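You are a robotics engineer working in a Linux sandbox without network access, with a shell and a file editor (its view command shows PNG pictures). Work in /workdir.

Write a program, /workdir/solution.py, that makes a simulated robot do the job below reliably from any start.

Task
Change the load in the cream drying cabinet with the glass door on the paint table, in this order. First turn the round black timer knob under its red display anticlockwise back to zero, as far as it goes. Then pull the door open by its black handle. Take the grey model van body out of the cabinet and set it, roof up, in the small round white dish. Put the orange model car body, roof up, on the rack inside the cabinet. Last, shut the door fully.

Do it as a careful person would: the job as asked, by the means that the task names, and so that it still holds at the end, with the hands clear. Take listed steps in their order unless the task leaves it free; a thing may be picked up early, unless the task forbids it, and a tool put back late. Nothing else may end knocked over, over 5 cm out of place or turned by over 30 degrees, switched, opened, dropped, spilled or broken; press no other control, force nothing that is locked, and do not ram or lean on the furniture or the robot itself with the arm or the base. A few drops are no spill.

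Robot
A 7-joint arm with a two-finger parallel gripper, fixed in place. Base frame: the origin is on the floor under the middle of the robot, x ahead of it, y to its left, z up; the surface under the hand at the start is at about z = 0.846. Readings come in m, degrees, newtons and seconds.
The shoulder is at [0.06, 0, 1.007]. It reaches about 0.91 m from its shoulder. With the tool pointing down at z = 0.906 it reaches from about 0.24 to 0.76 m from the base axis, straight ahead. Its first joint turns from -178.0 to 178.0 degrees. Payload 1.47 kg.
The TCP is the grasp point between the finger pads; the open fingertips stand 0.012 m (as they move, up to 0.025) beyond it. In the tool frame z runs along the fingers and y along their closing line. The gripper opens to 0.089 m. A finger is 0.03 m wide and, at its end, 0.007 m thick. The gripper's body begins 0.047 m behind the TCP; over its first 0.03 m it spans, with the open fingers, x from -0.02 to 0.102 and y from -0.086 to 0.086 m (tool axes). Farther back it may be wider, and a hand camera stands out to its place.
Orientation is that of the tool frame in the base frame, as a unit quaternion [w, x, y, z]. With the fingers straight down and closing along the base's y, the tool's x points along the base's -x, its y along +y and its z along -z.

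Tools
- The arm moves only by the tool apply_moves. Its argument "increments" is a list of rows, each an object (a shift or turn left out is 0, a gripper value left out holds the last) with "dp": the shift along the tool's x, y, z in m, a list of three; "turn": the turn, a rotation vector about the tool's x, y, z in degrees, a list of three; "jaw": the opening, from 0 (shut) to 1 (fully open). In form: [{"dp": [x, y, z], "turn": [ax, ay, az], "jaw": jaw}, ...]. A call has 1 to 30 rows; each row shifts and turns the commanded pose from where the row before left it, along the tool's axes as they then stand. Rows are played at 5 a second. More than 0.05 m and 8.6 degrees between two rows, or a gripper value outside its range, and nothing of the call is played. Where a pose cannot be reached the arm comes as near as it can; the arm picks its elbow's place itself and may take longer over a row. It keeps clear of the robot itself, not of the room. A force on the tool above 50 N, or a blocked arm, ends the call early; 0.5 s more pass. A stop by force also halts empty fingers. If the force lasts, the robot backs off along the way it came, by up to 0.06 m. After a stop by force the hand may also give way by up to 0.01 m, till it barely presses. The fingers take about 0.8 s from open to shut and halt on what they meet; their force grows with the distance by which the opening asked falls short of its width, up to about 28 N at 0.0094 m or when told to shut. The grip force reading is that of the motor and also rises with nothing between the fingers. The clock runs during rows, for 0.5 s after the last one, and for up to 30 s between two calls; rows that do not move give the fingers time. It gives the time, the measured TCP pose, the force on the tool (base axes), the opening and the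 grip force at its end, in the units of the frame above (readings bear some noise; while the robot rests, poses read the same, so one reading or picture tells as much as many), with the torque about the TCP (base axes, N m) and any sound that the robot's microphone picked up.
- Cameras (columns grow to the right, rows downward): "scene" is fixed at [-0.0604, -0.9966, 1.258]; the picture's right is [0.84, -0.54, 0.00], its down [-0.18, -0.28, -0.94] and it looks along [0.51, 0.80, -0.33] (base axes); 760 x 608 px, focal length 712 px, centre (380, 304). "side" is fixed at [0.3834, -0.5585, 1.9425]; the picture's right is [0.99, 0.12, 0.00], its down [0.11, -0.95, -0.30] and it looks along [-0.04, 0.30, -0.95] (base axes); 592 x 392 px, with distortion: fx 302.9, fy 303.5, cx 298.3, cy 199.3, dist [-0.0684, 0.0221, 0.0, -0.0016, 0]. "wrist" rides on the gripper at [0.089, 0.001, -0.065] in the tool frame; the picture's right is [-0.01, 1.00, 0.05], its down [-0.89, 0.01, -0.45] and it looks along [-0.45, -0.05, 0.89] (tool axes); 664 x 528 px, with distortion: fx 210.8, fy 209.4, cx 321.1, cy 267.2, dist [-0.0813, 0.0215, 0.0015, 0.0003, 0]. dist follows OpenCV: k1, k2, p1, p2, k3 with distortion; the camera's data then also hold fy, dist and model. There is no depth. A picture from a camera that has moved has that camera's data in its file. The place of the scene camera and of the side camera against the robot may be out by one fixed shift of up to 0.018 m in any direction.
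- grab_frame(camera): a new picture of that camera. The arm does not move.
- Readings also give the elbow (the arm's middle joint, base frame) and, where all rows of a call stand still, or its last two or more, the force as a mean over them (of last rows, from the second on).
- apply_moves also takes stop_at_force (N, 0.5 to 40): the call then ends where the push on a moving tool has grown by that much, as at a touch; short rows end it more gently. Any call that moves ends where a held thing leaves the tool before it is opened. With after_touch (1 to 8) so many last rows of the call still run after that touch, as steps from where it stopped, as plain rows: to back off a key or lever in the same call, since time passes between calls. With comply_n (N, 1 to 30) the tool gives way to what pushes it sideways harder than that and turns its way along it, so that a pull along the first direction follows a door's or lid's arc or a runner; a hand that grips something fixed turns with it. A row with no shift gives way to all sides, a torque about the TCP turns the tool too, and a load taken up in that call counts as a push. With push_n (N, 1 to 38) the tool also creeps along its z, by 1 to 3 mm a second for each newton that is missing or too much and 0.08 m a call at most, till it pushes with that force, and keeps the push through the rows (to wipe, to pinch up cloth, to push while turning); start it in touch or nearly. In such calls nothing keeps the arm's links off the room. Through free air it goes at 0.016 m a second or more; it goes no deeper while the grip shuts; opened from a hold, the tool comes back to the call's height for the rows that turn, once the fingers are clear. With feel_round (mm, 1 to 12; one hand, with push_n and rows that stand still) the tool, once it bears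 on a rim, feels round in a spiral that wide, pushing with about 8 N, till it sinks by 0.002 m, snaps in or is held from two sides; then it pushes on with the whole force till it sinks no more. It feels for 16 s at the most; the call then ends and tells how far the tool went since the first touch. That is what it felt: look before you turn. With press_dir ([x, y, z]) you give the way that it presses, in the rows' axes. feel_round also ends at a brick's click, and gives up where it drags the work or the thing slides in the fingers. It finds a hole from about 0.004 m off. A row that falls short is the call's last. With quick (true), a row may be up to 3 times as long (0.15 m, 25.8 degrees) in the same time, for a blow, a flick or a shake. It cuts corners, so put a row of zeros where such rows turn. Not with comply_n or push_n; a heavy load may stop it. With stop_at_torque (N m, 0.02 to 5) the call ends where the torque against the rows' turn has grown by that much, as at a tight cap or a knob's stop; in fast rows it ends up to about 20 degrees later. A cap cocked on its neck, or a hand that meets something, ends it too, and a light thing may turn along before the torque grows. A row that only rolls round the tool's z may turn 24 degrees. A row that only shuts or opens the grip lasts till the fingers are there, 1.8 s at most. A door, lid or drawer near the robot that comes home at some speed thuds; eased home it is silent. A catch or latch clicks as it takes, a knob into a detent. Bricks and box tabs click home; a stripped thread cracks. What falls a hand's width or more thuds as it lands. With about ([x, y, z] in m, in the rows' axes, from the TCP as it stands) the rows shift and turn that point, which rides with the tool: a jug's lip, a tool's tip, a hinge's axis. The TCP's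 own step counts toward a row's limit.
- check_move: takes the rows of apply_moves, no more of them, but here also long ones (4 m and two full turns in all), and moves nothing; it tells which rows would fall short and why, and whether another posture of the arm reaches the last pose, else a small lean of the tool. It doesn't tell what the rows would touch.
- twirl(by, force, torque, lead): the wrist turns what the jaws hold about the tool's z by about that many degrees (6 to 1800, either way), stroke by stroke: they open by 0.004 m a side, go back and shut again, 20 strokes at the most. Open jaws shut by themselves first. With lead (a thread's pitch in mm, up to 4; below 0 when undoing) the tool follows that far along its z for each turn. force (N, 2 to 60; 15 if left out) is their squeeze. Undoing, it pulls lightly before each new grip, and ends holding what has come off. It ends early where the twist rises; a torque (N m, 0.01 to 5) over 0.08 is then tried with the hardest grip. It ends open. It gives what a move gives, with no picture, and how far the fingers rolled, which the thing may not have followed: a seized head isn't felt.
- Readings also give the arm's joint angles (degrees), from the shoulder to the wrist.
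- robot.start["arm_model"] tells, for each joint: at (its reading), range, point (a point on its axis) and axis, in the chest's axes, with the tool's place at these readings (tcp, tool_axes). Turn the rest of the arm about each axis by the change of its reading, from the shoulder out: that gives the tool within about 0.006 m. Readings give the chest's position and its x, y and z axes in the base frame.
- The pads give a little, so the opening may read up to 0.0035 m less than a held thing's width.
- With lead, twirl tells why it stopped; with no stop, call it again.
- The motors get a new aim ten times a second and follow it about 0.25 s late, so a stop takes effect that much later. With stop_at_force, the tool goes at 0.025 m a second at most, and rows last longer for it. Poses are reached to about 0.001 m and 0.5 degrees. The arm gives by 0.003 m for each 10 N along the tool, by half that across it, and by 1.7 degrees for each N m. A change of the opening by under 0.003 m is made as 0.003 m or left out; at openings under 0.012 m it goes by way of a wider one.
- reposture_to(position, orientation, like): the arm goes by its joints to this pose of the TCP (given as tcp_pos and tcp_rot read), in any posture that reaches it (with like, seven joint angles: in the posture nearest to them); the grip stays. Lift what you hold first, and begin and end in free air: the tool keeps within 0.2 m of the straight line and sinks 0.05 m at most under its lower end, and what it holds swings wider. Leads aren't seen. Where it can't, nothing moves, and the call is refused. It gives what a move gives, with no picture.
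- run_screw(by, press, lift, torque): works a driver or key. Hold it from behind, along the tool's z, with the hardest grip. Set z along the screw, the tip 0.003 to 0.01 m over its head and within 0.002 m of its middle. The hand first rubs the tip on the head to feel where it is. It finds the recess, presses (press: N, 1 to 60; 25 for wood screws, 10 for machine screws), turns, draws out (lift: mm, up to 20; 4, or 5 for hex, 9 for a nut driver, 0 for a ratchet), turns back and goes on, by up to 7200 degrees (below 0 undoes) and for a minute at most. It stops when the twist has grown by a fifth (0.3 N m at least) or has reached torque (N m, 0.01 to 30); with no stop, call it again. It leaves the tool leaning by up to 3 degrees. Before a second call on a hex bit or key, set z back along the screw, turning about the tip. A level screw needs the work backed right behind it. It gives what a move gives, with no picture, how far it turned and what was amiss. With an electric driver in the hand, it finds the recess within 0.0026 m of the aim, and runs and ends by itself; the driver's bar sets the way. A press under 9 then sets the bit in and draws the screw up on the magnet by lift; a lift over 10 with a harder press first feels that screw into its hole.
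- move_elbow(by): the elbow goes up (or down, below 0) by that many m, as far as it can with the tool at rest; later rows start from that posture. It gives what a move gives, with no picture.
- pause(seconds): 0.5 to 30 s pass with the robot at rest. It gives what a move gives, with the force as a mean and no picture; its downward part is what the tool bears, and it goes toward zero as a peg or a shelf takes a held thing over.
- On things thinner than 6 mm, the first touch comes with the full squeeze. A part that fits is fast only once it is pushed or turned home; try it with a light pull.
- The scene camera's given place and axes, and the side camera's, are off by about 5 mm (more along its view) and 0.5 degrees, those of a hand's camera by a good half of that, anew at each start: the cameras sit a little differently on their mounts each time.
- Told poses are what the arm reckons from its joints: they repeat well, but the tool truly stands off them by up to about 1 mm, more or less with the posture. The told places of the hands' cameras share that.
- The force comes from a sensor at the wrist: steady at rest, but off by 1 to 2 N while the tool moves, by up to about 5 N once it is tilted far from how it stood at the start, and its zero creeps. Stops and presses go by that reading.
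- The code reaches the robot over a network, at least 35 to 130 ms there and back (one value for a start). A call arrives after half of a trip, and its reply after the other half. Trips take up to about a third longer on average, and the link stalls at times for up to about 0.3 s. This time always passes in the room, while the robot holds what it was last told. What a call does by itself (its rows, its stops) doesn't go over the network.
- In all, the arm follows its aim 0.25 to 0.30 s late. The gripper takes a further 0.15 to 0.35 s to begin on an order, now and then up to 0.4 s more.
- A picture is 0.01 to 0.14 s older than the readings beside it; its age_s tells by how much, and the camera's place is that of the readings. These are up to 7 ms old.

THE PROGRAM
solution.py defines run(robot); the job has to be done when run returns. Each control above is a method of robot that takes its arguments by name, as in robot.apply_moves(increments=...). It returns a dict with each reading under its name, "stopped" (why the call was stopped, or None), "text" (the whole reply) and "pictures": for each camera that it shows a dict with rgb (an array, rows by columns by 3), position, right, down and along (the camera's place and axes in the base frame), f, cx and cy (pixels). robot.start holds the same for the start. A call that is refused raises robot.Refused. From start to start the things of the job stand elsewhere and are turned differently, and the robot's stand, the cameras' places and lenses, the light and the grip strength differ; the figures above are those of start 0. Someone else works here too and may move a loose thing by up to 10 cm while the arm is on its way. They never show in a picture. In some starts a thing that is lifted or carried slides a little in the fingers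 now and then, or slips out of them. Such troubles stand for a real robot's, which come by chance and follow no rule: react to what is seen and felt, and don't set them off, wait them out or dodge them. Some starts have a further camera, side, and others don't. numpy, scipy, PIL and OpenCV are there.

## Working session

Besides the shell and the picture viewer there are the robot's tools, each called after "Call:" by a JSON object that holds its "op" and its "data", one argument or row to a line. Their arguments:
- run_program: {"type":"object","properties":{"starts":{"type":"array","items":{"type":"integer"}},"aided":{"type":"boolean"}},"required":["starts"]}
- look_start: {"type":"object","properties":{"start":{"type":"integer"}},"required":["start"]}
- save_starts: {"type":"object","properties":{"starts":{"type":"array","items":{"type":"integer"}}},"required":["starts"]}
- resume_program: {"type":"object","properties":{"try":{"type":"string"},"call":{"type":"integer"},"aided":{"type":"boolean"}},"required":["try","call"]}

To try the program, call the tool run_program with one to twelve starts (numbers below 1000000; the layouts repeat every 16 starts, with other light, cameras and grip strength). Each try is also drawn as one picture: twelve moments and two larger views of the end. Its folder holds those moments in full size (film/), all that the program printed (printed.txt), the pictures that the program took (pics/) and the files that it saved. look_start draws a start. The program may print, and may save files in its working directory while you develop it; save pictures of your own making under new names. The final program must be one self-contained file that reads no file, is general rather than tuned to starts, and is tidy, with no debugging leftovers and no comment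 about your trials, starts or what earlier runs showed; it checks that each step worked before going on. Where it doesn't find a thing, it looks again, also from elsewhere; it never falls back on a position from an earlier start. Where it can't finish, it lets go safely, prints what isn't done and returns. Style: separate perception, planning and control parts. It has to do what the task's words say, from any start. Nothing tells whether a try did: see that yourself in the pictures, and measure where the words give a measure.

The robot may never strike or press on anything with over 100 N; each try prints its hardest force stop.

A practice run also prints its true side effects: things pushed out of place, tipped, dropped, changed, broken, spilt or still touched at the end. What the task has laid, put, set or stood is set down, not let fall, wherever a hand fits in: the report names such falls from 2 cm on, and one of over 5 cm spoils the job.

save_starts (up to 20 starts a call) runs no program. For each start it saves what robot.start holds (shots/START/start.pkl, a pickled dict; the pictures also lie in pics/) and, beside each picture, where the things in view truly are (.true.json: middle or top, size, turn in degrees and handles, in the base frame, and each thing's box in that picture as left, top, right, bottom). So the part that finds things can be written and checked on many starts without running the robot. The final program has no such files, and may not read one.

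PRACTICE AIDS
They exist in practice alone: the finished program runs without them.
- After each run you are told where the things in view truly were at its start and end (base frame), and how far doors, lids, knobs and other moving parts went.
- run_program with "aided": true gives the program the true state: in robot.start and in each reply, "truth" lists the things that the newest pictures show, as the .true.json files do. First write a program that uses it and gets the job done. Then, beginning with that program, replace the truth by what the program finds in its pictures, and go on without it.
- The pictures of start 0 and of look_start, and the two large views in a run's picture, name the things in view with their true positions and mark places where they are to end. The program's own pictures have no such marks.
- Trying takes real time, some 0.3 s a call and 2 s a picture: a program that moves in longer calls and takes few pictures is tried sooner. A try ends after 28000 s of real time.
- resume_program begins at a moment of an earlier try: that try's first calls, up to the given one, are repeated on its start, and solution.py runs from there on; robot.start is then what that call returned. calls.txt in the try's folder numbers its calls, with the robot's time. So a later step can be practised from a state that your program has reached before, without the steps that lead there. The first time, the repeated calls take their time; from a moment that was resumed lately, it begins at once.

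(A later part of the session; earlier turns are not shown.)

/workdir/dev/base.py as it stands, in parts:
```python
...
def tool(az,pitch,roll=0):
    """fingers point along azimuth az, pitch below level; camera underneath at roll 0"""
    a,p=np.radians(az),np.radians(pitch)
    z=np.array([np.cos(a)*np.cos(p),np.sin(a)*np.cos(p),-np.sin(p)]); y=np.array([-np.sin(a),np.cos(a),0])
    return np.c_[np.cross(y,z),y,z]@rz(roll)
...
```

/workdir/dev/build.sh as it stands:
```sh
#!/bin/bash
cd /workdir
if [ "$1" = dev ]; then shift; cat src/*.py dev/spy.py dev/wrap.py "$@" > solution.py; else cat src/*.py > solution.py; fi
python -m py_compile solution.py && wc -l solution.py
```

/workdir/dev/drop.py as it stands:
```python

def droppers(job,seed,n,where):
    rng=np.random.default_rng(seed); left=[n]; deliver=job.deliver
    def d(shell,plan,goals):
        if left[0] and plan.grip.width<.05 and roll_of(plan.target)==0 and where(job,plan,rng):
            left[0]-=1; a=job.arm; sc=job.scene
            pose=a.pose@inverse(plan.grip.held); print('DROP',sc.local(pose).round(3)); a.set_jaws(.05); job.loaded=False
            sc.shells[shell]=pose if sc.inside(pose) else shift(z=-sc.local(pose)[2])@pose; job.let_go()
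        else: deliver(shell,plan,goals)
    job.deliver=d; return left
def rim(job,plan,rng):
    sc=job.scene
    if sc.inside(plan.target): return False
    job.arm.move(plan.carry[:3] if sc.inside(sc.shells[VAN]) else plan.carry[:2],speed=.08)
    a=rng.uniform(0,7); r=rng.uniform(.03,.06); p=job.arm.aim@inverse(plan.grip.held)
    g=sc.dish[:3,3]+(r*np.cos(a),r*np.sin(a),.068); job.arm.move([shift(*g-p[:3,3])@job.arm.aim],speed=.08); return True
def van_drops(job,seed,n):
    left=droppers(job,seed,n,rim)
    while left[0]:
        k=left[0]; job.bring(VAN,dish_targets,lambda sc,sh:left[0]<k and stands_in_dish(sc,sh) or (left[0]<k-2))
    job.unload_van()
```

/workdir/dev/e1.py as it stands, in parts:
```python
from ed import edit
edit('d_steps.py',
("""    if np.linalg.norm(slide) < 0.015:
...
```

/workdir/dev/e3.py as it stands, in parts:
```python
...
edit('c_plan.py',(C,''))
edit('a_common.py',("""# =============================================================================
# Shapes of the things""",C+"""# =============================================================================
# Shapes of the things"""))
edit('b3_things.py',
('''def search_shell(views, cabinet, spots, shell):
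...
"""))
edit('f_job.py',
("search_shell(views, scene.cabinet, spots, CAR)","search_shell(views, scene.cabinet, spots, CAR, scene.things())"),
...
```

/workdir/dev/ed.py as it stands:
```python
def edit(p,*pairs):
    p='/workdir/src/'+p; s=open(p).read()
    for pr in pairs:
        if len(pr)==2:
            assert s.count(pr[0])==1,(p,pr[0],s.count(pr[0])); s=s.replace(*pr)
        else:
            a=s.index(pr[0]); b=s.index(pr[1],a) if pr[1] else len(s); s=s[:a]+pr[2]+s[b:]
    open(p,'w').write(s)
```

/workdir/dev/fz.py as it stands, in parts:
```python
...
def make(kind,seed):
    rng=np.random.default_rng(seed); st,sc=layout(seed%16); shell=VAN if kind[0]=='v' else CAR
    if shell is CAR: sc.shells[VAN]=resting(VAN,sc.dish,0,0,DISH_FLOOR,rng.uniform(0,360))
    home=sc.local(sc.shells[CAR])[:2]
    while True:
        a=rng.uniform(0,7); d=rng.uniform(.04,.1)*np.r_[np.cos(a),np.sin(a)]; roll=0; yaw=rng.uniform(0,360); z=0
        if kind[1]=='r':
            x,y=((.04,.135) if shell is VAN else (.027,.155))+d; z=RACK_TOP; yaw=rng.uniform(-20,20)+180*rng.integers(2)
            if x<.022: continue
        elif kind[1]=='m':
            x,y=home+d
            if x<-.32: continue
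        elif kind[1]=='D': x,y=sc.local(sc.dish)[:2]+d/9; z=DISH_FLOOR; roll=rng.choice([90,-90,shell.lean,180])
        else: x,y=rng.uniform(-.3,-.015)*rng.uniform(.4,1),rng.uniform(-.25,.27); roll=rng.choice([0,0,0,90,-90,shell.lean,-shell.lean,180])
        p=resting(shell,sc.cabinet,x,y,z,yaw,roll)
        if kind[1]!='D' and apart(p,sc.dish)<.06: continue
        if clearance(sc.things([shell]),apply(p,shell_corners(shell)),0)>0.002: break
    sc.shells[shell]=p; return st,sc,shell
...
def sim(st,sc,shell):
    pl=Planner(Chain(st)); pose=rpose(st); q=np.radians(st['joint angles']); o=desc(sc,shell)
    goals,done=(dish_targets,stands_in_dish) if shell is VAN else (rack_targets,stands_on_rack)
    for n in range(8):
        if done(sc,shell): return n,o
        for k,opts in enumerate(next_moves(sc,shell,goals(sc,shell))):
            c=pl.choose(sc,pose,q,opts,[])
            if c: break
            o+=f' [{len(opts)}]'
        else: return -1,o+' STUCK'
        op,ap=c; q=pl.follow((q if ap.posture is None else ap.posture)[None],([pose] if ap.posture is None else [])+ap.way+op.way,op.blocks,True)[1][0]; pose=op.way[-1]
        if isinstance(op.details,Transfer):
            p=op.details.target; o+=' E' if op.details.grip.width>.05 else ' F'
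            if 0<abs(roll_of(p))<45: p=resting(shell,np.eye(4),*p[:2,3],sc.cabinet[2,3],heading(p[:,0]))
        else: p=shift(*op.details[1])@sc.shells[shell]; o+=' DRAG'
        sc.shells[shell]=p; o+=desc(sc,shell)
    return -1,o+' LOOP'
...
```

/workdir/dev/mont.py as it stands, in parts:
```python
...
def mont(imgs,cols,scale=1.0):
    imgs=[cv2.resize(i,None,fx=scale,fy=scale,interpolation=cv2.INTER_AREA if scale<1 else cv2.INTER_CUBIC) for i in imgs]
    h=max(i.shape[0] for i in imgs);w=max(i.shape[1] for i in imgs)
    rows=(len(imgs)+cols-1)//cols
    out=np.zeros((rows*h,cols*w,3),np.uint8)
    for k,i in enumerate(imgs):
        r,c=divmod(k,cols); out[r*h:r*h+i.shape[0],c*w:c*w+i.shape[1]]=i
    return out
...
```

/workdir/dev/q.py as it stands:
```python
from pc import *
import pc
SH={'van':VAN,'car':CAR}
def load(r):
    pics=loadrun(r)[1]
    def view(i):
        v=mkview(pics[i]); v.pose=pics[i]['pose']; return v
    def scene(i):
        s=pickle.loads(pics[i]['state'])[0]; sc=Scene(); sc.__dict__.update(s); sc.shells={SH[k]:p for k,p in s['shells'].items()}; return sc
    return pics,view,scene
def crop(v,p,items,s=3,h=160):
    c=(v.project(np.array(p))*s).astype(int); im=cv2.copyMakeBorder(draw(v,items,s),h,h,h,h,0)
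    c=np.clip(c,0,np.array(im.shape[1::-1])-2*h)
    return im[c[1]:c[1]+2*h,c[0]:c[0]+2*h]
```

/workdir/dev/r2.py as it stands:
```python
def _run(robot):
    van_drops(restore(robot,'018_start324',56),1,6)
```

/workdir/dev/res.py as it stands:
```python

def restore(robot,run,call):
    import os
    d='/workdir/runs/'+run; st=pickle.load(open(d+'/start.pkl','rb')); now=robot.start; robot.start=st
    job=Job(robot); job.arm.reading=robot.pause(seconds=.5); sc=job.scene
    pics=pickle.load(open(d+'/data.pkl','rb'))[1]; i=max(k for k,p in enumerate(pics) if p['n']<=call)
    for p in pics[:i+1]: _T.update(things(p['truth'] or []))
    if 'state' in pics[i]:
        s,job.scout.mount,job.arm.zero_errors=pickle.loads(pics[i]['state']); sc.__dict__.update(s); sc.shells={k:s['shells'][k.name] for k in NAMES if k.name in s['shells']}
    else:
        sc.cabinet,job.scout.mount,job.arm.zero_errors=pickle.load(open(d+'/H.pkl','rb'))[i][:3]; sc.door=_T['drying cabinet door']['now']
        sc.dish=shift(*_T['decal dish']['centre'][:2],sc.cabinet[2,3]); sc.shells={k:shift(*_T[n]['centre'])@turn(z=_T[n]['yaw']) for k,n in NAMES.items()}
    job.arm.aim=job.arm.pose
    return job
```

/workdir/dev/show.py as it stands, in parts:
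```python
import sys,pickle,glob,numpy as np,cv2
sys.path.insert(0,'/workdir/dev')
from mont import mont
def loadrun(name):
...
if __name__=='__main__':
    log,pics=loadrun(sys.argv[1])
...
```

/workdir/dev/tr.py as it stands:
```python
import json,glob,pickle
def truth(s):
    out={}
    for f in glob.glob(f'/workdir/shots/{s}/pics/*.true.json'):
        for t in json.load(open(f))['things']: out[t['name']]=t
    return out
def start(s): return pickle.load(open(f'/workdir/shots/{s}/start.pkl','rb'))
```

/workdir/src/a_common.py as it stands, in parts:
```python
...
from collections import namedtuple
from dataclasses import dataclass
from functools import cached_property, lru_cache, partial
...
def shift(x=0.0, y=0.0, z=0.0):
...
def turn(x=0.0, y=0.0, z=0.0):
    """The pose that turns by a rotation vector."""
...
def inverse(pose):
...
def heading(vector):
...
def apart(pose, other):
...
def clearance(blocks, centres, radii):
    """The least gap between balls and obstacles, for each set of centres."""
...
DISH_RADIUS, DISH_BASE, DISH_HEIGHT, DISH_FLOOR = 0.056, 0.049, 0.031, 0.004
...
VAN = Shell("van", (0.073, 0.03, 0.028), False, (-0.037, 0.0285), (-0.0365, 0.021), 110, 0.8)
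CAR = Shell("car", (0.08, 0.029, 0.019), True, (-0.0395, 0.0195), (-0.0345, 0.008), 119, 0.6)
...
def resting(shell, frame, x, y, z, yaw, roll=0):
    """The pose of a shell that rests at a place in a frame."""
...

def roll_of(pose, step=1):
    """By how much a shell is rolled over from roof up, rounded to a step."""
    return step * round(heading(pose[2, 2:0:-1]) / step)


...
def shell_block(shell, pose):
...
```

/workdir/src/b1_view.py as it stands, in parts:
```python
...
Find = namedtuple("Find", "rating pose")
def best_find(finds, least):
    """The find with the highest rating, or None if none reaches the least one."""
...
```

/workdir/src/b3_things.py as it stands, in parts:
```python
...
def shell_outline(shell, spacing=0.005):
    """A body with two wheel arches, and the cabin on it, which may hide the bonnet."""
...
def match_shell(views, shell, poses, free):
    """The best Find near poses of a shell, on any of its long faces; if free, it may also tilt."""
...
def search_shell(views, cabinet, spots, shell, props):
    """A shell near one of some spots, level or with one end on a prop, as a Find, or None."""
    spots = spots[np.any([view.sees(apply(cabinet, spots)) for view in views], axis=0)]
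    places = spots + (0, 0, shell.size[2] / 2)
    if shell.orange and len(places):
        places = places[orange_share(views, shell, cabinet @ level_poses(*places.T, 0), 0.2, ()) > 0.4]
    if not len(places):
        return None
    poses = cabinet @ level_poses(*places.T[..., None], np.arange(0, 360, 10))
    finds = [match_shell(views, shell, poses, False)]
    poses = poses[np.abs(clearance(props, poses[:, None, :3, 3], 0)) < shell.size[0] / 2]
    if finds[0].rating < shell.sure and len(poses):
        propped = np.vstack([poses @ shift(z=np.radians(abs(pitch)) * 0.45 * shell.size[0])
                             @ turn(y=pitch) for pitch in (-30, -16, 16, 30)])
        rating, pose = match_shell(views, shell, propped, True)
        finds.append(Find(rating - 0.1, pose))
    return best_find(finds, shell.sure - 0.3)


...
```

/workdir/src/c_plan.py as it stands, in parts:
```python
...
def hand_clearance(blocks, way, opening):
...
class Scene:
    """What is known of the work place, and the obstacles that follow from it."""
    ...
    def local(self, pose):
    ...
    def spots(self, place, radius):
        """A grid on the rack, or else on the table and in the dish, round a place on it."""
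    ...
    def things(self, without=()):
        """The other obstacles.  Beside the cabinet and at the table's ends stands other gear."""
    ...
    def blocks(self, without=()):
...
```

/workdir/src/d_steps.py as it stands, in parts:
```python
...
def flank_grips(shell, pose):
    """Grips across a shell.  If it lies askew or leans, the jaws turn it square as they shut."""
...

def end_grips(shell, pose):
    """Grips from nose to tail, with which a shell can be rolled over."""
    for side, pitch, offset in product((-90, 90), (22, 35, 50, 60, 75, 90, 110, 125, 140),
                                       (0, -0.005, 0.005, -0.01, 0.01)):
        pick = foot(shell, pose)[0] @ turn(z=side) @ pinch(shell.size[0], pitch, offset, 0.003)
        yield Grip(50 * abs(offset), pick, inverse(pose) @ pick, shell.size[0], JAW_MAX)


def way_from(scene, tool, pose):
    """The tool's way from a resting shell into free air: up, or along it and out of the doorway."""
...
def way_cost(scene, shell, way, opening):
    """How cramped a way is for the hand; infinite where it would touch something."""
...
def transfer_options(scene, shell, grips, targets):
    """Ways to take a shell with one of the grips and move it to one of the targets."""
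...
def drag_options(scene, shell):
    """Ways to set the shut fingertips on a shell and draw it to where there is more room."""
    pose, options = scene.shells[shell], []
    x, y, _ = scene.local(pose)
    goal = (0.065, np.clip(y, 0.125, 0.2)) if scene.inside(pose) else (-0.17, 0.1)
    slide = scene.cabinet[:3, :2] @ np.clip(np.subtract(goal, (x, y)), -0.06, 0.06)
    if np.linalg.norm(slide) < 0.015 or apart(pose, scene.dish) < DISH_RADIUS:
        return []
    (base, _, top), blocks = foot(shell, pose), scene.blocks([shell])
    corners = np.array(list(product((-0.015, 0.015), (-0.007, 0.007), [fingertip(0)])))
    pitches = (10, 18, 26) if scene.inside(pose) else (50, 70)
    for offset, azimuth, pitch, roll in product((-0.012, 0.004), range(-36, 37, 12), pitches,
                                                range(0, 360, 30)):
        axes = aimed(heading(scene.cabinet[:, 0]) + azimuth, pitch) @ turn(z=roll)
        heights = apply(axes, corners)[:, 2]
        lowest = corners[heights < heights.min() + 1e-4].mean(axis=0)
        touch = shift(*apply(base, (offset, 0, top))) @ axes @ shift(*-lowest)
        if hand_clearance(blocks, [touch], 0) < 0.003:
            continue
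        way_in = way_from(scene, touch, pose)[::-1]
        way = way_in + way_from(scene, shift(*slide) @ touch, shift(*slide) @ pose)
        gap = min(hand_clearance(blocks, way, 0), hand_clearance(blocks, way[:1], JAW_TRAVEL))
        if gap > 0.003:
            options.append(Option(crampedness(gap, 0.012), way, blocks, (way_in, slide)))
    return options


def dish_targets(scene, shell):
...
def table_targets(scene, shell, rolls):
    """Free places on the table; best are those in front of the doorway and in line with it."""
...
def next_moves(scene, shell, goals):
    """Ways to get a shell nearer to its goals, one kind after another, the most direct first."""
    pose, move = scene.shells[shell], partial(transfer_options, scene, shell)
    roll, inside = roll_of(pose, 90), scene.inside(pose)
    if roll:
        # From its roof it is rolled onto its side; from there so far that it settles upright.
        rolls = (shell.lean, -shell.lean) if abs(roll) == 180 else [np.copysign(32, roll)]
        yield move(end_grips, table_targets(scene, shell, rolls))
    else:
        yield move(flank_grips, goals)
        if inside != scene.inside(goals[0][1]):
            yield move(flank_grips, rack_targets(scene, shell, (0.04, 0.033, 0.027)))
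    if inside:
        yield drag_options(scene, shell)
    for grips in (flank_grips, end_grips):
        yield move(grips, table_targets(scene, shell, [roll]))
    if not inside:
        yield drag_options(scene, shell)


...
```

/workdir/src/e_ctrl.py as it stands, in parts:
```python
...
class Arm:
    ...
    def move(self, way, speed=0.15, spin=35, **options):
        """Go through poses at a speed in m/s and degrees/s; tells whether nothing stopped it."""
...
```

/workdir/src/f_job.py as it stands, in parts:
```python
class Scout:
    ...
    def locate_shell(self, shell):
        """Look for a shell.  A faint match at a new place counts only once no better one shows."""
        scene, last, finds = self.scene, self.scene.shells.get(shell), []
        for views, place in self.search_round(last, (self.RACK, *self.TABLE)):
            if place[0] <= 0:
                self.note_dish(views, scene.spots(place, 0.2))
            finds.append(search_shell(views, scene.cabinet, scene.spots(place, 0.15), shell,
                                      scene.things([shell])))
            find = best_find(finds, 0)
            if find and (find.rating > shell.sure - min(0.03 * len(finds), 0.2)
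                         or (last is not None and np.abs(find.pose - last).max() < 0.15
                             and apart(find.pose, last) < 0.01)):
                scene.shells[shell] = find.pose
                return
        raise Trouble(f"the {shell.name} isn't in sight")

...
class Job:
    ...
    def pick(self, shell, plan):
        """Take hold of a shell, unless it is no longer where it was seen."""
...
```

View /workdir/view/m.png

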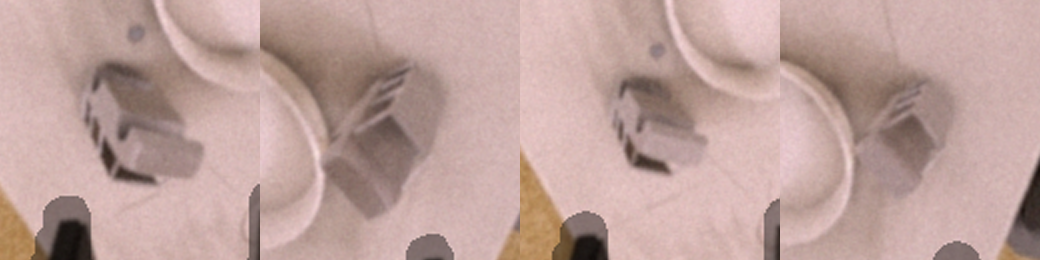

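```bash
cd /workdir/dev && cat > e4.py <<'E'
from ed import edit
edit('b3_things.py',
('"""A shell near one of some spots, level or with one end on a prop, as a Find, or None."""',
 '''"""A shell near one of some spots, as a Find, or None.

    Most likely it lies level; else it may stand on end, or lean on a prop."""'''),
("    poses = poses[np.abs(clearance(props","    return best_find(finds, shell.sure",
"""    length, _, height = shell.size
    beside = poses[np.abs(clearance(props, poses[:, None, :3, 3], 0)) < length / 2]
    for bases, pitches, doubt in ((poses, [-90], 0.03), (beside, [-30, -16, 16, 30], 0.1)):
        if len(bases) and not best_find(finds, shell.sure):
            tilts = [turn(y=pitch) for pitch in pitches]
            tilted = np.vstack([bases @ shift(z=(np.abs(tilt[2, :3]) @ shell.size - height) / 2) @ tilt
                                for tilt in tilts])
            rating, pose = match_shell(views, shell, tilted, bases is beside)
            finds.append(Find(rating - doubt, pose))
"""))
edit('a_common.py',
('''rounded to a step."""
    return step * round(heading(pose[2, 2:0:-1]) / step)''','''rounded to a step; 0 if it stands on end."""
    return step * round(heading(pose[2, 2:0:-1]) / step) if abs(pose[2, 0]) < 0.95 else 0'''))
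edit('d_steps.py',("apart(pose, scene.dish) < DISH_RADIUS:","apart(pose, scene.dish) < DISH_RADIUS or abs(pose[2, 0]) > 0.5:"))
E
python e4.py; cat > q6.py <<'E'
from q import *
_m=match_shell
def ms(*a):
    t=time.time(); f=_m(*a); print('  free',a[3],len(a[2]),'%.2f'%f.rating,((f.pose[:3,3]-T['centre'])*1e3).round(),'pitch %.0f roll %d tilt %.0f/%s'%(np.degrees(np.arcsin(f.pose[2,0]-1e-9)),roll_of(f.pose),np.degrees(np.arccos(f.pose[2,2]*.99999)),T['tilt']),'%.1fs'%(time.time()-t),flush=True); return f
pc.match_shell=ms
pics,view,scene=load(sys.argv[1]); sh=SH[sys.argv[2]]; ims=[]
for i in eval(sys.argv[3]):
    sc=scene(i); V=[view(i),view(i+1)]; T=(things(pics[i]['truth'])|things(pics[i+1]['truth']))[{VAN:'primed van body shell',CAR:'wagon body shell'}[sh]]; print(i)
    f=search_shell(V,sc.cabinet,sc.spots(sc.local(sc.shells[sh]),.15),sh,sc.things([sh]))
    ims+=[crop(v,T['centre'],[(shell_outline(sh),f.pose,())] if f else [],2,130) for v in V]
cv2.imwrite('../view/m.png',mont(ims,4))
E
OMP_NUM_THREADS=1 python q6.py 019_start324 van "(4,6)"
```

```text
4
  free False 91152 0.28 [  6.  77. -21.] pitch -0 roll -90 tilt 90/90 2.1s
  free False 91152 0.56 [0. 0. 0.] pitch 90 roll 0 tilt 90/90 2.0s
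  free True 216864 0.40 [  68. -137.  -11.] pitch 22 roll 4 tilt 23/90 6.3s
6
  free False 91512 0.27 [ 63.  44. -18.] pitch -0 roll 110 tilt 110/90 1.9s
  free False 91512 0.52 [ 0. -0.  0.] pitch 90 roll 0 tilt 90/90 1.8s
  free True 218016 0.38 [ 24.  54. -19.] pitch -20 roll -8 tilt 22/90 6.9s
```

View /workdir/view/m.png

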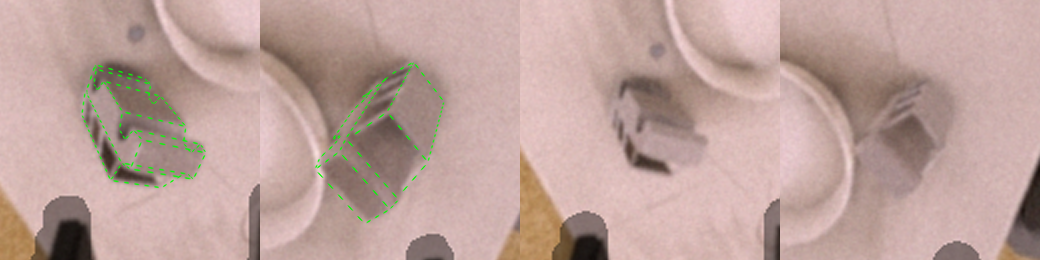

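```bash
cd /workdir/dev && cat > e5.py <<'E'
from ed import edit
edit('b3_things.py',("shell.sure - 0.3)","shell.sure - 0.35)"))
edit('f_job.py',("min(0.03 * len(finds), 0.2)","0.03 * len(finds)"))
E
python e5.py; cat > lg.sh <<'E'
#!/bin/bash
grep -hv "still_there p[0-9]* True\|pick p[0-9]* True\|dish_moved p[0-9]* False\|LET_GO False\|set_down p[0-9]* True" /workdir/runs/$1_*/out.log | sed 's/stopped in row \([0-9]*\): the force on the tool.*/F\1/; s/  */ /g' | cut -c1-130 | awk '/^ /{printf "%s;",$0;next}{print}' | sed 's/ rating / r/g'
E
chmod +x lg.sh; cd ..; dev/build.sh dev dev/res.py dev/drop.py dev/r2.py
```

```text
2065 solution.py
```

Call:
{"op": "resume_program", "data": {
  "try": "018_start324",
  "call": 56,
  "aided": true
}}

```text
start 324: the program crashed; ended at 554 s after 158 calls; force stops 0; side effects: none; picture: runs/020_start324/film.png
truly, at the start (base frame, m): drying cabinet timer middle [0.628, -0.17, 0.974], turned to 60.0 degrees (shut 0.0, open 100.0); drying cabinet door middle [0.646, -0.004, 0.979], turned to 0.0 degrees (shut 0.0, open 110.0); primed van body shell middle [0.692, -0.041, 0.942], turned -7.0 degrees; decal dish middle [0.432, -0.387, 0.87], turned -111.0 degrees; wagon body shell middle [0.361, -0.07, 0.864], turned -172.0 degrees; drying cabinet start button middle [0.633, -0.187, 0.904], slid to -0.0 (shut 0.0, open 0.002); ultrasonic start button middle [0.606, -0.459, 0.899], slid to -0.0 (shut 0.0, open 0.002)
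truly, at the end (base frame, m): drying cabinet timer middle [0.628, -0.17, 0.974], turned to 0.3 degrees (shut 0.0, open 100.0); drying cabinet door middle [0.527, 0.138, 0.979], turned to 92.3 degrees (shut 0.0, open 110.0); primed van body shell middle [0.482, -0.312, 0.891], turned 15.0 degrees; decal dish middle [0.432, -0.387, 0.87], turned -111.0 degrees; wagon body shell middle [0.361, -0.07, 0.864], turned -172.0 degrees; drying cabinet rack top [0.745, -0.017, 0.928], turned -97.0 degrees; bare race car body shell middle [0.446, 0.359, 0.862], turned 13.0 degrees; drying cabinet start button middle [0.632, -0.187, 0.904], slid to -0.0 (shut 0.0, open 0.002); bare coupe body shell middle [0.437, 0.428, 0.863], turned 10.0 degrees; drying cabinet middle [0.761, -0.059, 0.972], turned -97.0 degrees; tank relief valve middle [0.726, 0.312, 0.926], slid to -0.0 (shut 0.0, open 0.008)
truly, parts that move: drying cabinet timer turns from 0 (shut) to 100 (open) degrees: 60 at the start, 0.3 to 60 on the way, 0.3 at the end; drying cabinet door turns from 0 (shut) to 110 (open) degrees: 0 at the start, 0 to 92.3 on the way, 92.3 at the end; drying cabinet start button slides from 0 (shut) to 2 (open) mm: -0 at the start, -0 to -0 on the way, -0 at the end; ultrasonic start button slides from 0 (shut) to 2 (open) mm: -0 at the start, -0 to -0 on the way, -0 at the end; tank relief valve slides from 0 (shut) to 8 (open) mm: -0 at the start, -0 to -0 on the way, -0 at the end; airbrush trigger slides from 0 (shut) to 4 (open) mm: -0 at the start, -0 to -0 on the way, -0 at the end; compressor switch turns from -12 (shut) to 12 (open) degrees: -12 at the start, -12 to -12 on the way, -12 at the end
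cpu 192 pics 34 MB 758
Traceback (most recent call last):
  File "solution.py", line 2027, in run
    try: _run(R)
         ~~~~^^^
  File "solution.py", line 2065, in _run
    van_drops(restore(robot,'018_start324',56),1,6)
    ~~~~~~~~~^^^^^^^^^^^^^^^^^^^^^^^^^^^^^^^^^^^^^^
  File "solution.py", line 2062, in van_drops
    k=left[0]; job.bring(VAN,dish_targets,lambda sc,sh:left[0]<k and stands_in_dish(sc,sh) or (left[0]<k-2))
               ~~~~~~~~~^^^^^^^^^^^^^^^^^^^^^^^^^^^^^^^^^^^^^^^^^^^^^^^^^^^^^^^^^^^^^^^^^^^^^^^^^^^^^^^^^^^^
  File "solution.py", line 1838, in bring
    raise Trouble(f"the hand can't get at the {shell.name}")
<run_path>.Trouble: the hand can't get at the van
```

```bash
cd /workdir && dev/lg.sh 020
```

```text
 r0.79 2;locate_shell p1 van [0.039 0.135 0.088] yaw 0 roll 0 up 1.00 ERR [-0.5 -0.4 0.7] 0 tilt 0
PICK #13 van pitch 41 w 0.03 cost 0.18 to [-0.18 -0.239 0.018]
DROP [-0.233 -0.268 0.068]
 r0.56 2; r0.6 2; r0.46 2; rNone 2; rNone 2; r0.57 2; r0.54 2;locate_shell p17 van [-0.283 -0.293 0.014] yaw -115 roll 0 up 1.00 ERR [0.3 0.2 0.7] 0 tilt 0
PICK #88 van pitch 65 w 0.03 cost 0.00 to [-0.18 -0.239 0.018]
DROP [-0.155 -0.186 0.067]
 r0.5 2; r0.59 2; r0.51 2; rNone 2; r0.46 2; r0.56 2; r0.53 2;locate_shell p33 van [-0.138 -0.158 0.036] yaw -158 roll 0 up 0.00 ERR [ 0.1 -0.5 0.2] -179 tilt 90
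 reach False 0 0s; reach False 0 0s; reach False 0 0s; reach False 0 0s;
```

```bash
cd /workdir/dev && cat > q7.py <<'E'
from q import *
import pc
pics,view,scene=load('020_start324'); sc=scene(22)
f=search_shell([view(22),view(23)],sc.cabinet,sc.spots((-.138,-.158),.04),VAN,sc.things([VAN])); p=sc.shells[VAN]=f.pose
print((inverse(sc.cabinet)@p).round(2)); pickle.dump((sc.cabinet,sc.dish,sc.door,p,sc.shells[CAR]),open('end1.pkl','wb'))
import collections; c=collections.Counter()
for g in flank_grips(VAN,p):
    lv=way_from(sc,g.pick,p); c[(hand_clearance([shell_block(VAN,p)],lv,g.opening)>0,bool(np.isfinite(way_cost(sc,VAN,lv,g.opening))))]+=1
print(c,len(table_targets(sc,VAN,[0])))
ims=[]
for i in (4,5,6,7):
    t=things(pics[i]['truth'])['primed van body shell']; P=shift(*t['centre'])@turn(z=t['yaw']); ims.append(crop(view(i),t['centre'],[(shell_outline(VAN),P,())],2,130))
cv2.imwrite('../view/m.png',mont(ims,4))
E
OMP_NUM_THREADS=1 python q7.py
```

```text
[[-0.    0.38  0.93 -0.14]
 [-0.   -0.93  0.38 -0.16]
 [ 1.    0.    0.    0.04]
 [ 0.    0.    0.    1.  ]]
Counter({(True, False): 605, (True, True): 67, (False, False): 48}) 24
```

View /workdir/view/m.png

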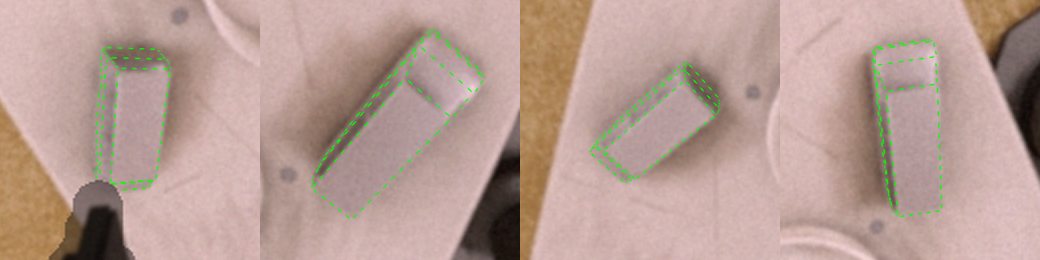

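```bash
cd /workdir/dev && cat > q8.py <<'E'
from q import *
import pc
sc=Scene(); sc.cabinet,sc.dish,sc.door,sc.shells[VAN],sc.shells[CAR]=pickle.load(open('end1.pkl','rb'))
for o in next_moves(sc,VAN,dish_targets(sc,VAN)): print(len(o))
pics,view,scene=load('020_start324'); sc=scene(33)
print([(i,sc.local(scene(i).dish).round(3)) for i in (3,20,24,28,30,33)])
for i in (20,22,24,30,32):
    f=search_shell([view(i),view(i+1)],sc.cabinet,sc.spots((-.138,-.158),.04),VAN,sc.things([VAN]))
    if f: sc.shells[VAN]=f.pose; print(i,f.rating,(inverse(sc.cabinet)@f.pose)[:3,[0,2]].T.round(2).tolist(),[len(o) for o in next_moves(sc,VAN,dish_targets(sc,VAN))])
E
OMP_NUM_THREADS=1 python q8.py
```

```text
0
0
0
0
[(3, array([-0.18 , -0.239, -0.   ])), (20, array([-0.18 , -0.239,  0.   ])), (24, array([-0.18 , -0.239,  0.   ])), (28, array([-0.18 , -0.239,  0.   ])), (30, array([-0.18 , -0.239,  0.   ])), (33, array([-0.18 , -0.239,  0.   ]))]
20 0.5020975450602198 [[-0.0, -0.0, 1.0], [0.87, 0.49, 0.0]] [0, 0, 0, 0]
22 0.5907067346060015 [[-0.0, -0.0, 1.0], [0.93, 0.38, 0.0]] [0, 0, 0, 0]
30 0.5615731241458282 [[-0.0, -0.0, 1.0], [0.94, 0.34, 0.0]] [0, 0, 0, 0]
```

```bash
cd /workdir/dev && cat > q8.py <<'E'
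from q import *
import pc,collections
sc=Scene(); sc.cabinet,sc.dish,sc.door,sc.shells[VAN],sc.shells[CAR]=pickle.load(open('end1.pkl','rb')); p=sc.shells[VAN]
c=collections.Counter()
for g in flank_grips(VAN,p):
    lv=way_from(sc,g.pick,p)
    if hand_clearance([shell_block(VAN,p)],lv,g.opening)>0 and np.isfinite(way_cost(sc,VAN,lv,g.opening)): c[(round(np.degrees(np.arcsin(-g.held[2,2]))),round(hand_clearance(sc.blocks([VAN]),lv[-1:],g.width),3))]+=1
print(c)
_c=carry_way
def cw(scene,shell,grip,leave,goal):
    r=_c(scene,shell,grip,leave,goal); c2[r is None]+=1; return r
c2=collections.Counter(); pc.carry_way=cw
print(len(transfer_options(sc,VAN,flank_grips,table_targets(sc,VAN,[0]))),c2)
E
OMP_NUM_THREADS=1 python q8.py
```

```text
Counter({(22, 0.04): 3, (30, 0.028): 3, (22, 0.051): 3, (38, 0.008): 3, (22, 0.037): 2, (22, 0.043): 2, (30, 0.024): 2, (30, 0.022): 2, (30, 0.033): 2, (30, 0.027): 2, (22, 0.018): 2, (22, 0.022): 2, (22, 0.056): 2, (22, 0.05): 2, (22, 0.058): 2, (22, 0.031): 1, (22, 0.034): 1, (22, 0.046): 1, (30, 0.02): 1, (30, 0.015): 1, (30, 0.019): 1, (30, 0.031): 1, (30, 0.026): 1, (38, 0.012): 1, (38, 0.015): 1, (22, 0.047): 1, (22, 0.049): 1, (22, 0.045): 1, (22, 0.054): 1, (22, 0.048): 1, (30, 0.018): 1, (30, 0.037): 1, (30, 0.03): 1, (22, 0.024): 1, (22, 0.028): 1, (22, 0.032): 1, (22, 0.026): 1, (22, 0.035): 1, (22, 0.029): 1, (30, 0.013): 1, (30, 0.017): 1, (30, 0.021): 1, (30, 0.034): 1, (30, 0.036): 1, (30, 0.029): 1, (30, 0.038): 1, (30, 0.032): 1, (38, 0.009): 1})
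0 Counter()
```

```bash
cd /workdir/dev && cat > e6.py <<'E'
from ed import edit
edit('a_common.py',("def roll_of(",'''def tilting(shell, pitch):
    """What tilts a resting shell nose down by an angle, its lower end staying on the ground."""
    tilt = turn(y=pitch)
    return shift(z=(np.abs(tilt[2, :3]) @ shell.size - shell.size[2]) / 2) @ tilt


def on_end(pose):
    return abs(pose[2, 0]) > 0.95


def roll_of('''),
("rounded to a step; 0 if it stands on end.","rounded to a step."),
("return step * round(heading(pose[2, 2:0:-1]) / step) if abs(pose[2, 0]) < 0.95 else 0","return 0 if on_end(pose) else step * round(heading(pose[2, 2:0:-1]) / step)"))
edit('b3_things.py',
("    length, _, height = shell.size\n    beside","    beside"),("< length / 2]","< shell.size[0] / 2]"),
("            tilts = [","            rating, pose = match","            tilted = np.vstack([bases @ tilting(shell, pitch) for pitch in pitches])\n"))
edit('d_steps.py',
("""    if inside:
        yield drag_options(scene, shell)
    for grips""","""    if on_end(pose):
        # It can be laid down only once its roof faces the robot.
        tilt = tilting(shell, -90 * np.sign(pose[2, 0]))
        yield move(flank_grips, [(cost, place @ tilt) for cost, place in table_targets(scene, shell, [0])
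                                 if (place @ tilt)[:3, 2] @ scene.cabinet[:3, 0] < -0.5])
    if inside:
        yield drag_options(scene, shell)
    for grips"""))
E
python e6.py; python - <<'E'
s=open('/workdir/dev/fz.py').read()
s=s.replace("""        if kind[1]!='D' and""","""        if kind[1]=='e': p=resting(shell,sc.cabinet,x,y,0,yaw)@tilting(shell,-90)
        if kind[1]!='D' and""").replace("if 0<abs(roll_of(p))<45","if not on_end(p) and 0<abs(roll_of(p))<45")
open('/workdir/dev/fz.py','w').write(s)
E
(OMP_NUM_THREADS=1 timeout 550 python fz.py ve "range(0,12)" v > f1.log &  OMP_NUM_THREADS=1 timeout 550 python fz.py ve "range(12,32)" > f2.log; wait); cat f1.log f2.log
```

```text
ve 0 dish [-0.1  -0.27] (-0.262 0.225 14 0) [60] F(-0.150 0.130 0 0) F(-0.102 -0.270 114 0)
ve 1 dish [-0.14 -0.26] (-0.062 -0.079 9 0) F(-0.144 -0.260 95 0)
ve 2 dish [-0.25 -0.23] (-0.208 0.129 -66 0) F(-0.246 -0.233 24 0)
ve 3 dish [-0.28 -0.25] (-0.061 -0.025 -71 0) F(-0.277 -0.252 -122 0)
ve 4 dish [-0.18 -0.24] (-0.212 -0.054 -8 0) [60] F(-0.150 0.130 0 0) F(-0.181 -0.238 -153 0)
ve 5 dish [-0.16 -0.27] (-0.094 -0.051 -174 0) [0] [0] [0] [0] [0] STUCK
ve 6 dish [-0.12 -0.13] (-0.192 0.079 132 0) [60] F(-0.150 0.130 0 0) F(-0.122 -0.127 -97 0)
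ve 7 dish [-0.16 -0.2 ] (-0.137 0.204 -80 0) [0] [0] [0] [0] [0] STUCK
ve 8 dish [-0.09 -0.25] (-0.069 -0.047 114 0) F(-0.091 -0.251 92 0)
ve 9 dish [-0.14 -0.24] (-0.065 0.226 -142 0) [0] [0] [0] [0] [0] STUCK
ve 10 dish [-0.17 -0.28] (-0.182 -0.179 -61 0) F(-0.169 -0.284 74 0)
ve 11 dish [-0.15 -0.16] (-0.143 0.233 -143 0) [0] [0] [0] [0] [0] STUCK
ve {-1: 4, 1: 5, 2: 3} 71s
ve 13 dish [-0.21 -0.18] (-0.101 0.242 -68 0) [0] [0] [0] [0] [0] STUCK
ve 14 dish [-0.24 -0.21] (-0.043 0.035 -107 0) [0] [0] [0] [0] [0] STUCK
ve 17 dish [-0.14 -0.26] (-0.103 -0.049 -159 0) [0] [0] [0] [0] [0] STUCK
ve 21 dish [-0.16 -0.27] (-0.214 0.260 -104 0) [0] [0] [0] [0] [0] STUCK
ve 22 dish [-0.12 -0.13] (-0.055 -0.002 -160 0) [0] [0] [0] [0] [0] STUCK
ve 29 dish [-0.21 -0.18] (-0.107 -0.239 -173 0) [0] [0] [0] [0] [0] STUCK
ve {-1: 6, 1: 12, 2: 1, 4: 1} 94s
```

```bash
cd /workdir/dev && cat > e7.py <<'E'
from ed import edit
edit('a_common.py',("import dataclass","import dataclass, replace"))
edit('d_steps.py',
("def end_grips(",'''def top_grips(shell, pose):
    """Grips from above on a shell that stands on end, the hand leaning to either side."""
    for roll in (0, 180):
        for grip in flank_grips(shell, pose @ turn(x=roll)):
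            if grip.pick[2, 2] < -0.8:
                yield replace(grip, held=turn(x=roll) @ grip.held)


def end_grips('''),
("        yield move(flank_grips, [(cost, place @ tilt)","    if inside:","""        turned = [(cost, place @ tilt) for cost, place in table_targets(scene, shell, [0])]
        yield move(top_grips, [pair for pair in turned if pair[1][:, 2] @ scene.cabinet[:, 0] < -0.5])
"""))
E
python e7.py; (OMP_NUM_THREADS=1 timeout 550 python fz.py ve "[5,7,9,11,13]" v > f1.log &  OMP_NUM_THREADS=1 timeout 550 python fz.py ve "[14,17,21,22,29]" v > f2.log; wait); cat f1.log f2.log
```

```text
ve 5 dish [-0.16 -0.27] (-0.094 -0.051 -174 0) [0] F(-0.210 0.130 0 0) F(-0.164 -0.273 128 0)
ve 7 dish [-0.16 -0.2 ] (-0.137 0.204 -80 0) [0] F(-0.250 0.180 0 0) [60] F(-0.180 0.180 0 0) F(-0.158 -0.203 141 0)
ve 9 dish [-0.14 -0.24] (-0.065 0.226 -142 0) [0] F(-0.210 0.050 0 0) [60] F(-0.150 0.130 0 0) F(-0.140 -0.240 139 0)
ve 11 dish [-0.15 -0.16] (-0.143 0.233 -143 0) [0] F(-0.250 -0.000 0 0) [60] F(-0.210 -0.050 0 0) [60] F(-0.180 -0.000 0 0) [60] F(-0.210 -0.050 0 0) [60] F(-0.180 -0.000 0 0) [60] F(-0.210 -0.050 0 0) [60] F(-0.180 -0.000 0 0) F(-0.150 -0.165 -141 0) LOO
ve 13 dish [-0.21 -0.18] (-0.101 0.242 -68 0) [0] [0] [0] [0] [0] STUCK
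ve {-1: 2, 2: 1, 3: 2} 118s
ve 14 dish [-0.24 -0.21] (-0.043 0.035 -107 0) [0] [0] [0] [0] [0] STUCK
ve 17 dish [-0.14 -0.26] (-0.103 -0.049 -159 0) [0] F(-0.210 0.130 0 0) [60] F(-0.150 0.130 0 0) F(-0.144 -0.260 95 0)
ve 21 dish [-0.16 -0.27] (-0.214 0.260 -104 0) [0] [0] [0] [0] [0] STUCK
ve 22 dish [-0.12 -0.13] (-0.055 -0.002 -160 0) [0] F(-0.210 0.130 0 0) [60] F(-0.150 0.130 0 0) F(-0.122 -0.127 -97 0)
ve 29 dish [-0.21 -0.18] (-0.107 -0.239 -173 0) [0] F(-0.150 0.130 0 0) F(-0.212 -0.175 51 0)
ve {-1: 2, 2: 1, 3: 2} 51s
```

```bash
cd /workdir/dev && cat > e8.py <<'E'
from ed import edit
edit('d_steps.py',
("    if on_end(pose):\n        # It can","    if inside:\n        yield drag",""),
("""    if not inside:
        yield drag_options(scene, shell)
""","""    if on_end(pose):
        # It is turned so that its roof faces away from the cabinet, to be laid down next.
        tilt = tilting(shell, -90 * np.sign(pose[2, 0]))
        turned = [(cost, place @ tilt) for cost, place in table_targets(scene, shell, [0])]
        yield move(top_grips, [pair for pair in turned if pair[1][:, 2] @ scene.cabinet[:, 0] < 0.1])
    elif not inside:
        yield drag_options(scene, shell)
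"""))
E
python e8.py; (OMP_NUM_THREADS=1 timeout 550 python fz.py ve "[0,4,5,6,7,9,11]" v > f1.log &  OMP_NUM_THREADS=1 timeout 550 python fz.py ve "[17,22,29,32,33,34,35,36,37]" v > f2.log; wait); cat f1.log f2.log | cut -c1-170; cd ..;  dev/build.sh dev dev/res.py dev/drop.py dev/r2.py
```

```text
ve 0 dish [-0.1  -0.27] (-0.262 0.225 14 0) [60] [60] [0] F(-0.150 0.130 0 0) F(-0.102 -0.270 114 0)
ve 4 dish [-0.18 -0.24] (-0.212 -0.054 -8 0) [60] [58] [0] F(-0.150 0.130 0 0) [60] [58] [0] F(-0.150 0.050 0 0) F(-0.181 -0.238 -173 0)
ve 5 dish [-0.16 -0.27] (-0.094 -0.051 -174 0) [0] [0] [0] F(-0.210 0.130 0 0) F(-0.164 -0.273 128 0)
ve 6 dish [-0.12 -0.13] (-0.192 0.079 132 0) [60] [60] [0] F(-0.150 0.130 0 0) F(-0.122 -0.127 -97 0)
ve 7 dish [-0.16 -0.2 ] (-0.137 0.204 -80 0) [0] [0] [0] F(-0.250 0.180 0 0) [60] [60] [0] F(-0.180 0.180 0 0) [60] [60] [0] F(-0.250 0.180 0 0) [60] [60] [0] F(-0.180 0.
ve 9 dish [-0.14 -0.24] (-0.065 0.226 -142 0) [0] [0] [0] F(-0.210 0.050 0 0) [60] [58] [0] F(-0.150 0.130 0 0) F(-0.140 -0.240 79 0)
ve 11 dish [-0.15 -0.16] (-0.143 0.233 -143 0) [0] [0] [0] F(-0.250 -0.000 0 0) [60] [60] [0] F(-0.210 -0.050 0 0) [60] [60] [0] F(-0.180 -0.000 0 0) F(-0.150 -0.165 -141
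ve {-1: 1, 2: 3, 3: 2, 4: 1} 278s
ve 17 dish [-0.14 -0.26] (-0.103 -0.049 -159 0) [0] [0] [0] F(-0.210 0.130 0 0) [60] [60] [0] F(-0.150 0.130 0 0) F(-0.144 -0.260 115 0)
ve 22 dish [-0.12 -0.13] (-0.055 -0.002 -160 0) [0] [0] [0] F(-0.210 0.130 0 0) [60] [60] [0] F(-0.150 0.130 0 0) F(-0.122 -0.127 -97 0)
ve 29 dish [-0.21 -0.18] (-0.107 -0.239 -173 0) [0] [0] [0] F(-0.150 0.130 0 0) F(-0.212 -0.175 51 0)
ve 32 dish [-0.1  -0.27] (-0.169 0.256 135 0) [56] [45] [0] [0] STUCK
ve 33 dish [-0.14 -0.26] (-0.171 -0.063 -33 0) F(-0.144 -0.260 175 0)
ve 34 dish [-0.25 -0.23] (-0.079 0.160 87 0) F(-0.246 -0.233 64 0)
ve 35 dish [-0.28 -0.25] (-0.034 0.259 -34 0) [0] [0] [0] [0] STUCK
ve 36 dish [-0.18 -0.24] (-0.150 0.016 -38 0) F(-0.181 -0.238 86 0)
ve 37 dish [-0.16 -0.27] (-0.059 -0.016 24 0) F(-0.164 -0.273 48 0)
ve {-1: 2, 1: 4, 2: 1, 3: 2} 99s
2085 solution.py
```

Call:
{"op": "resume_program", "data": {
  "try": "018_start324",
  "call": 56,
  "aided": true
}}

```text
start 324: the program crashed; ended at 2003 s after 690 calls; force stops 0; side effects: none; picture: runs/021_start324/film.png
truly, at the start (base frame, m): drying cabinet timer middle [0.628, -0.17, 0.974], turned to 60.0 degrees (shut 0.0, open 100.0); drying cabinet door middle [0.646, -0.004, 0.979], turned to 0.0 degrees (shut 0.0, open 110.0); primed van body shell middle [0.692, -0.041, 0.942], turned -7.0 degrees; decal dish middle [0.432, -0.387, 0.87], turned -111.0 degrees; wagon body shell middle [0.361, -0.07, 0.864], turned -172.0 degrees; drying cabinet start button middle [0.633, -0.187, 0.904], slid to -0.0 (shut 0.0, open 0.002); ultrasonic start button middle [0.606, -0.459, 0.899], slid to -0.0 (shut 0.0, open 0.002)
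truly, at the end (base frame, m): drying cabinet timer middle [0.628, -0.17, 0.974], turned to 0.3 degrees (shut 0.0, open 100.0); drying cabinet door middle [0.527, 0.138, 0.979], turned to 92.3 degrees (shut 0.0, open 110.0); primed van body shell middle [0.429, -0.402, 0.873], turned -58.0 degrees; decal dish middle [0.409, -0.409, 0.87], turned -111.0 degrees; wagon body shell middle [0.361, -0.07, 0.864], turned -172.0 degrees; drying cabinet rack top [0.745, -0.017, 0.928], turned -97.0 degrees; ultrasonic start button middle [0.606, -0.459, 0.899], slid to -0.0 (shut 0.0, open 0.002); measuring jug middle [0.419, -0.617, 0.927], turned -116.0 degrees; ultrasonic bath middle [0.7, -0.415, 0.927], turned -97.0 degrees; drying cabinet start button middle [0.632, -0.187, 0.904], slid to -0.0 (shut 0.0, open 0.002); drying cabinet middle [0.761, -0.059, 0.972], turned -97.0 degrees
truly, parts that move: drying cabinet timer turns from 0 (shut) to 100 (open) degrees: 60 at the start, 0.3 to 60 on the way, 0.3 at the end; drying cabinet door turns from 0 (shut) to 110 (open) degrees: 0 at the start, 0 to 92.3 on the way, 92.3 at the end; drying cabinet start button slides from 0 (shut) to 2 (open) mm: -0 at the start, -0 to -0 on the way, -0 at the end; ultrasonic start button slides from 0 (shut) to 2 (open) mm: -0 at the start, -0 to -0 on the way, -0 at the end; tank relief valve slides from 0 (shut) to 8 (open) mm: -0 at the start, -0 to -0 on the way, -0 at the end; airbrush trigger slides from 0 (shut) to 4 (open) mm: -0 at the start, -0 to -0 on the way, -0 at the end; compressor switch turns from -12 (shut) to 12 (open) degrees: -12 at the start, -12 to -12 on the way, -12 at the end
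cpu 762 pics 144 MB 847
Traceback (most recent call last):
  File "solution.py", line 2047, in run
    try: _run(R)
         ~~~~^^^
  File "solution.py", line 2085, in _run
    van_drops(restore(robot,'018_start324',56),1,6)
    ~~~~~~~~~^^^^^^^^^^^^^^^^^^^^^^^^^^^^^^^^^^^^^^
  File "solution.py", line 2082, in van_drops
    k=left[0]; job.bring(VAN,dish_targets,lambda sc,sh:left[0]<k and stands_in_dish(sc,sh) or (left[0]<k-2))
               ~~~~~~~~~^^^^^^^^^^^^^^^^^^^^^^^^^^^^^^^^^^^^^^^^^^^^^^^^^^^^^^^^^^^^^^^^^^^^^^^^^^^^^^^^^^^^
  File "solution.py", line 1863, in bring
    raise Trouble(f"the {shell.name} doesn't get to its place")
<run_path>.Trouble: the van doesn't get to its place
```

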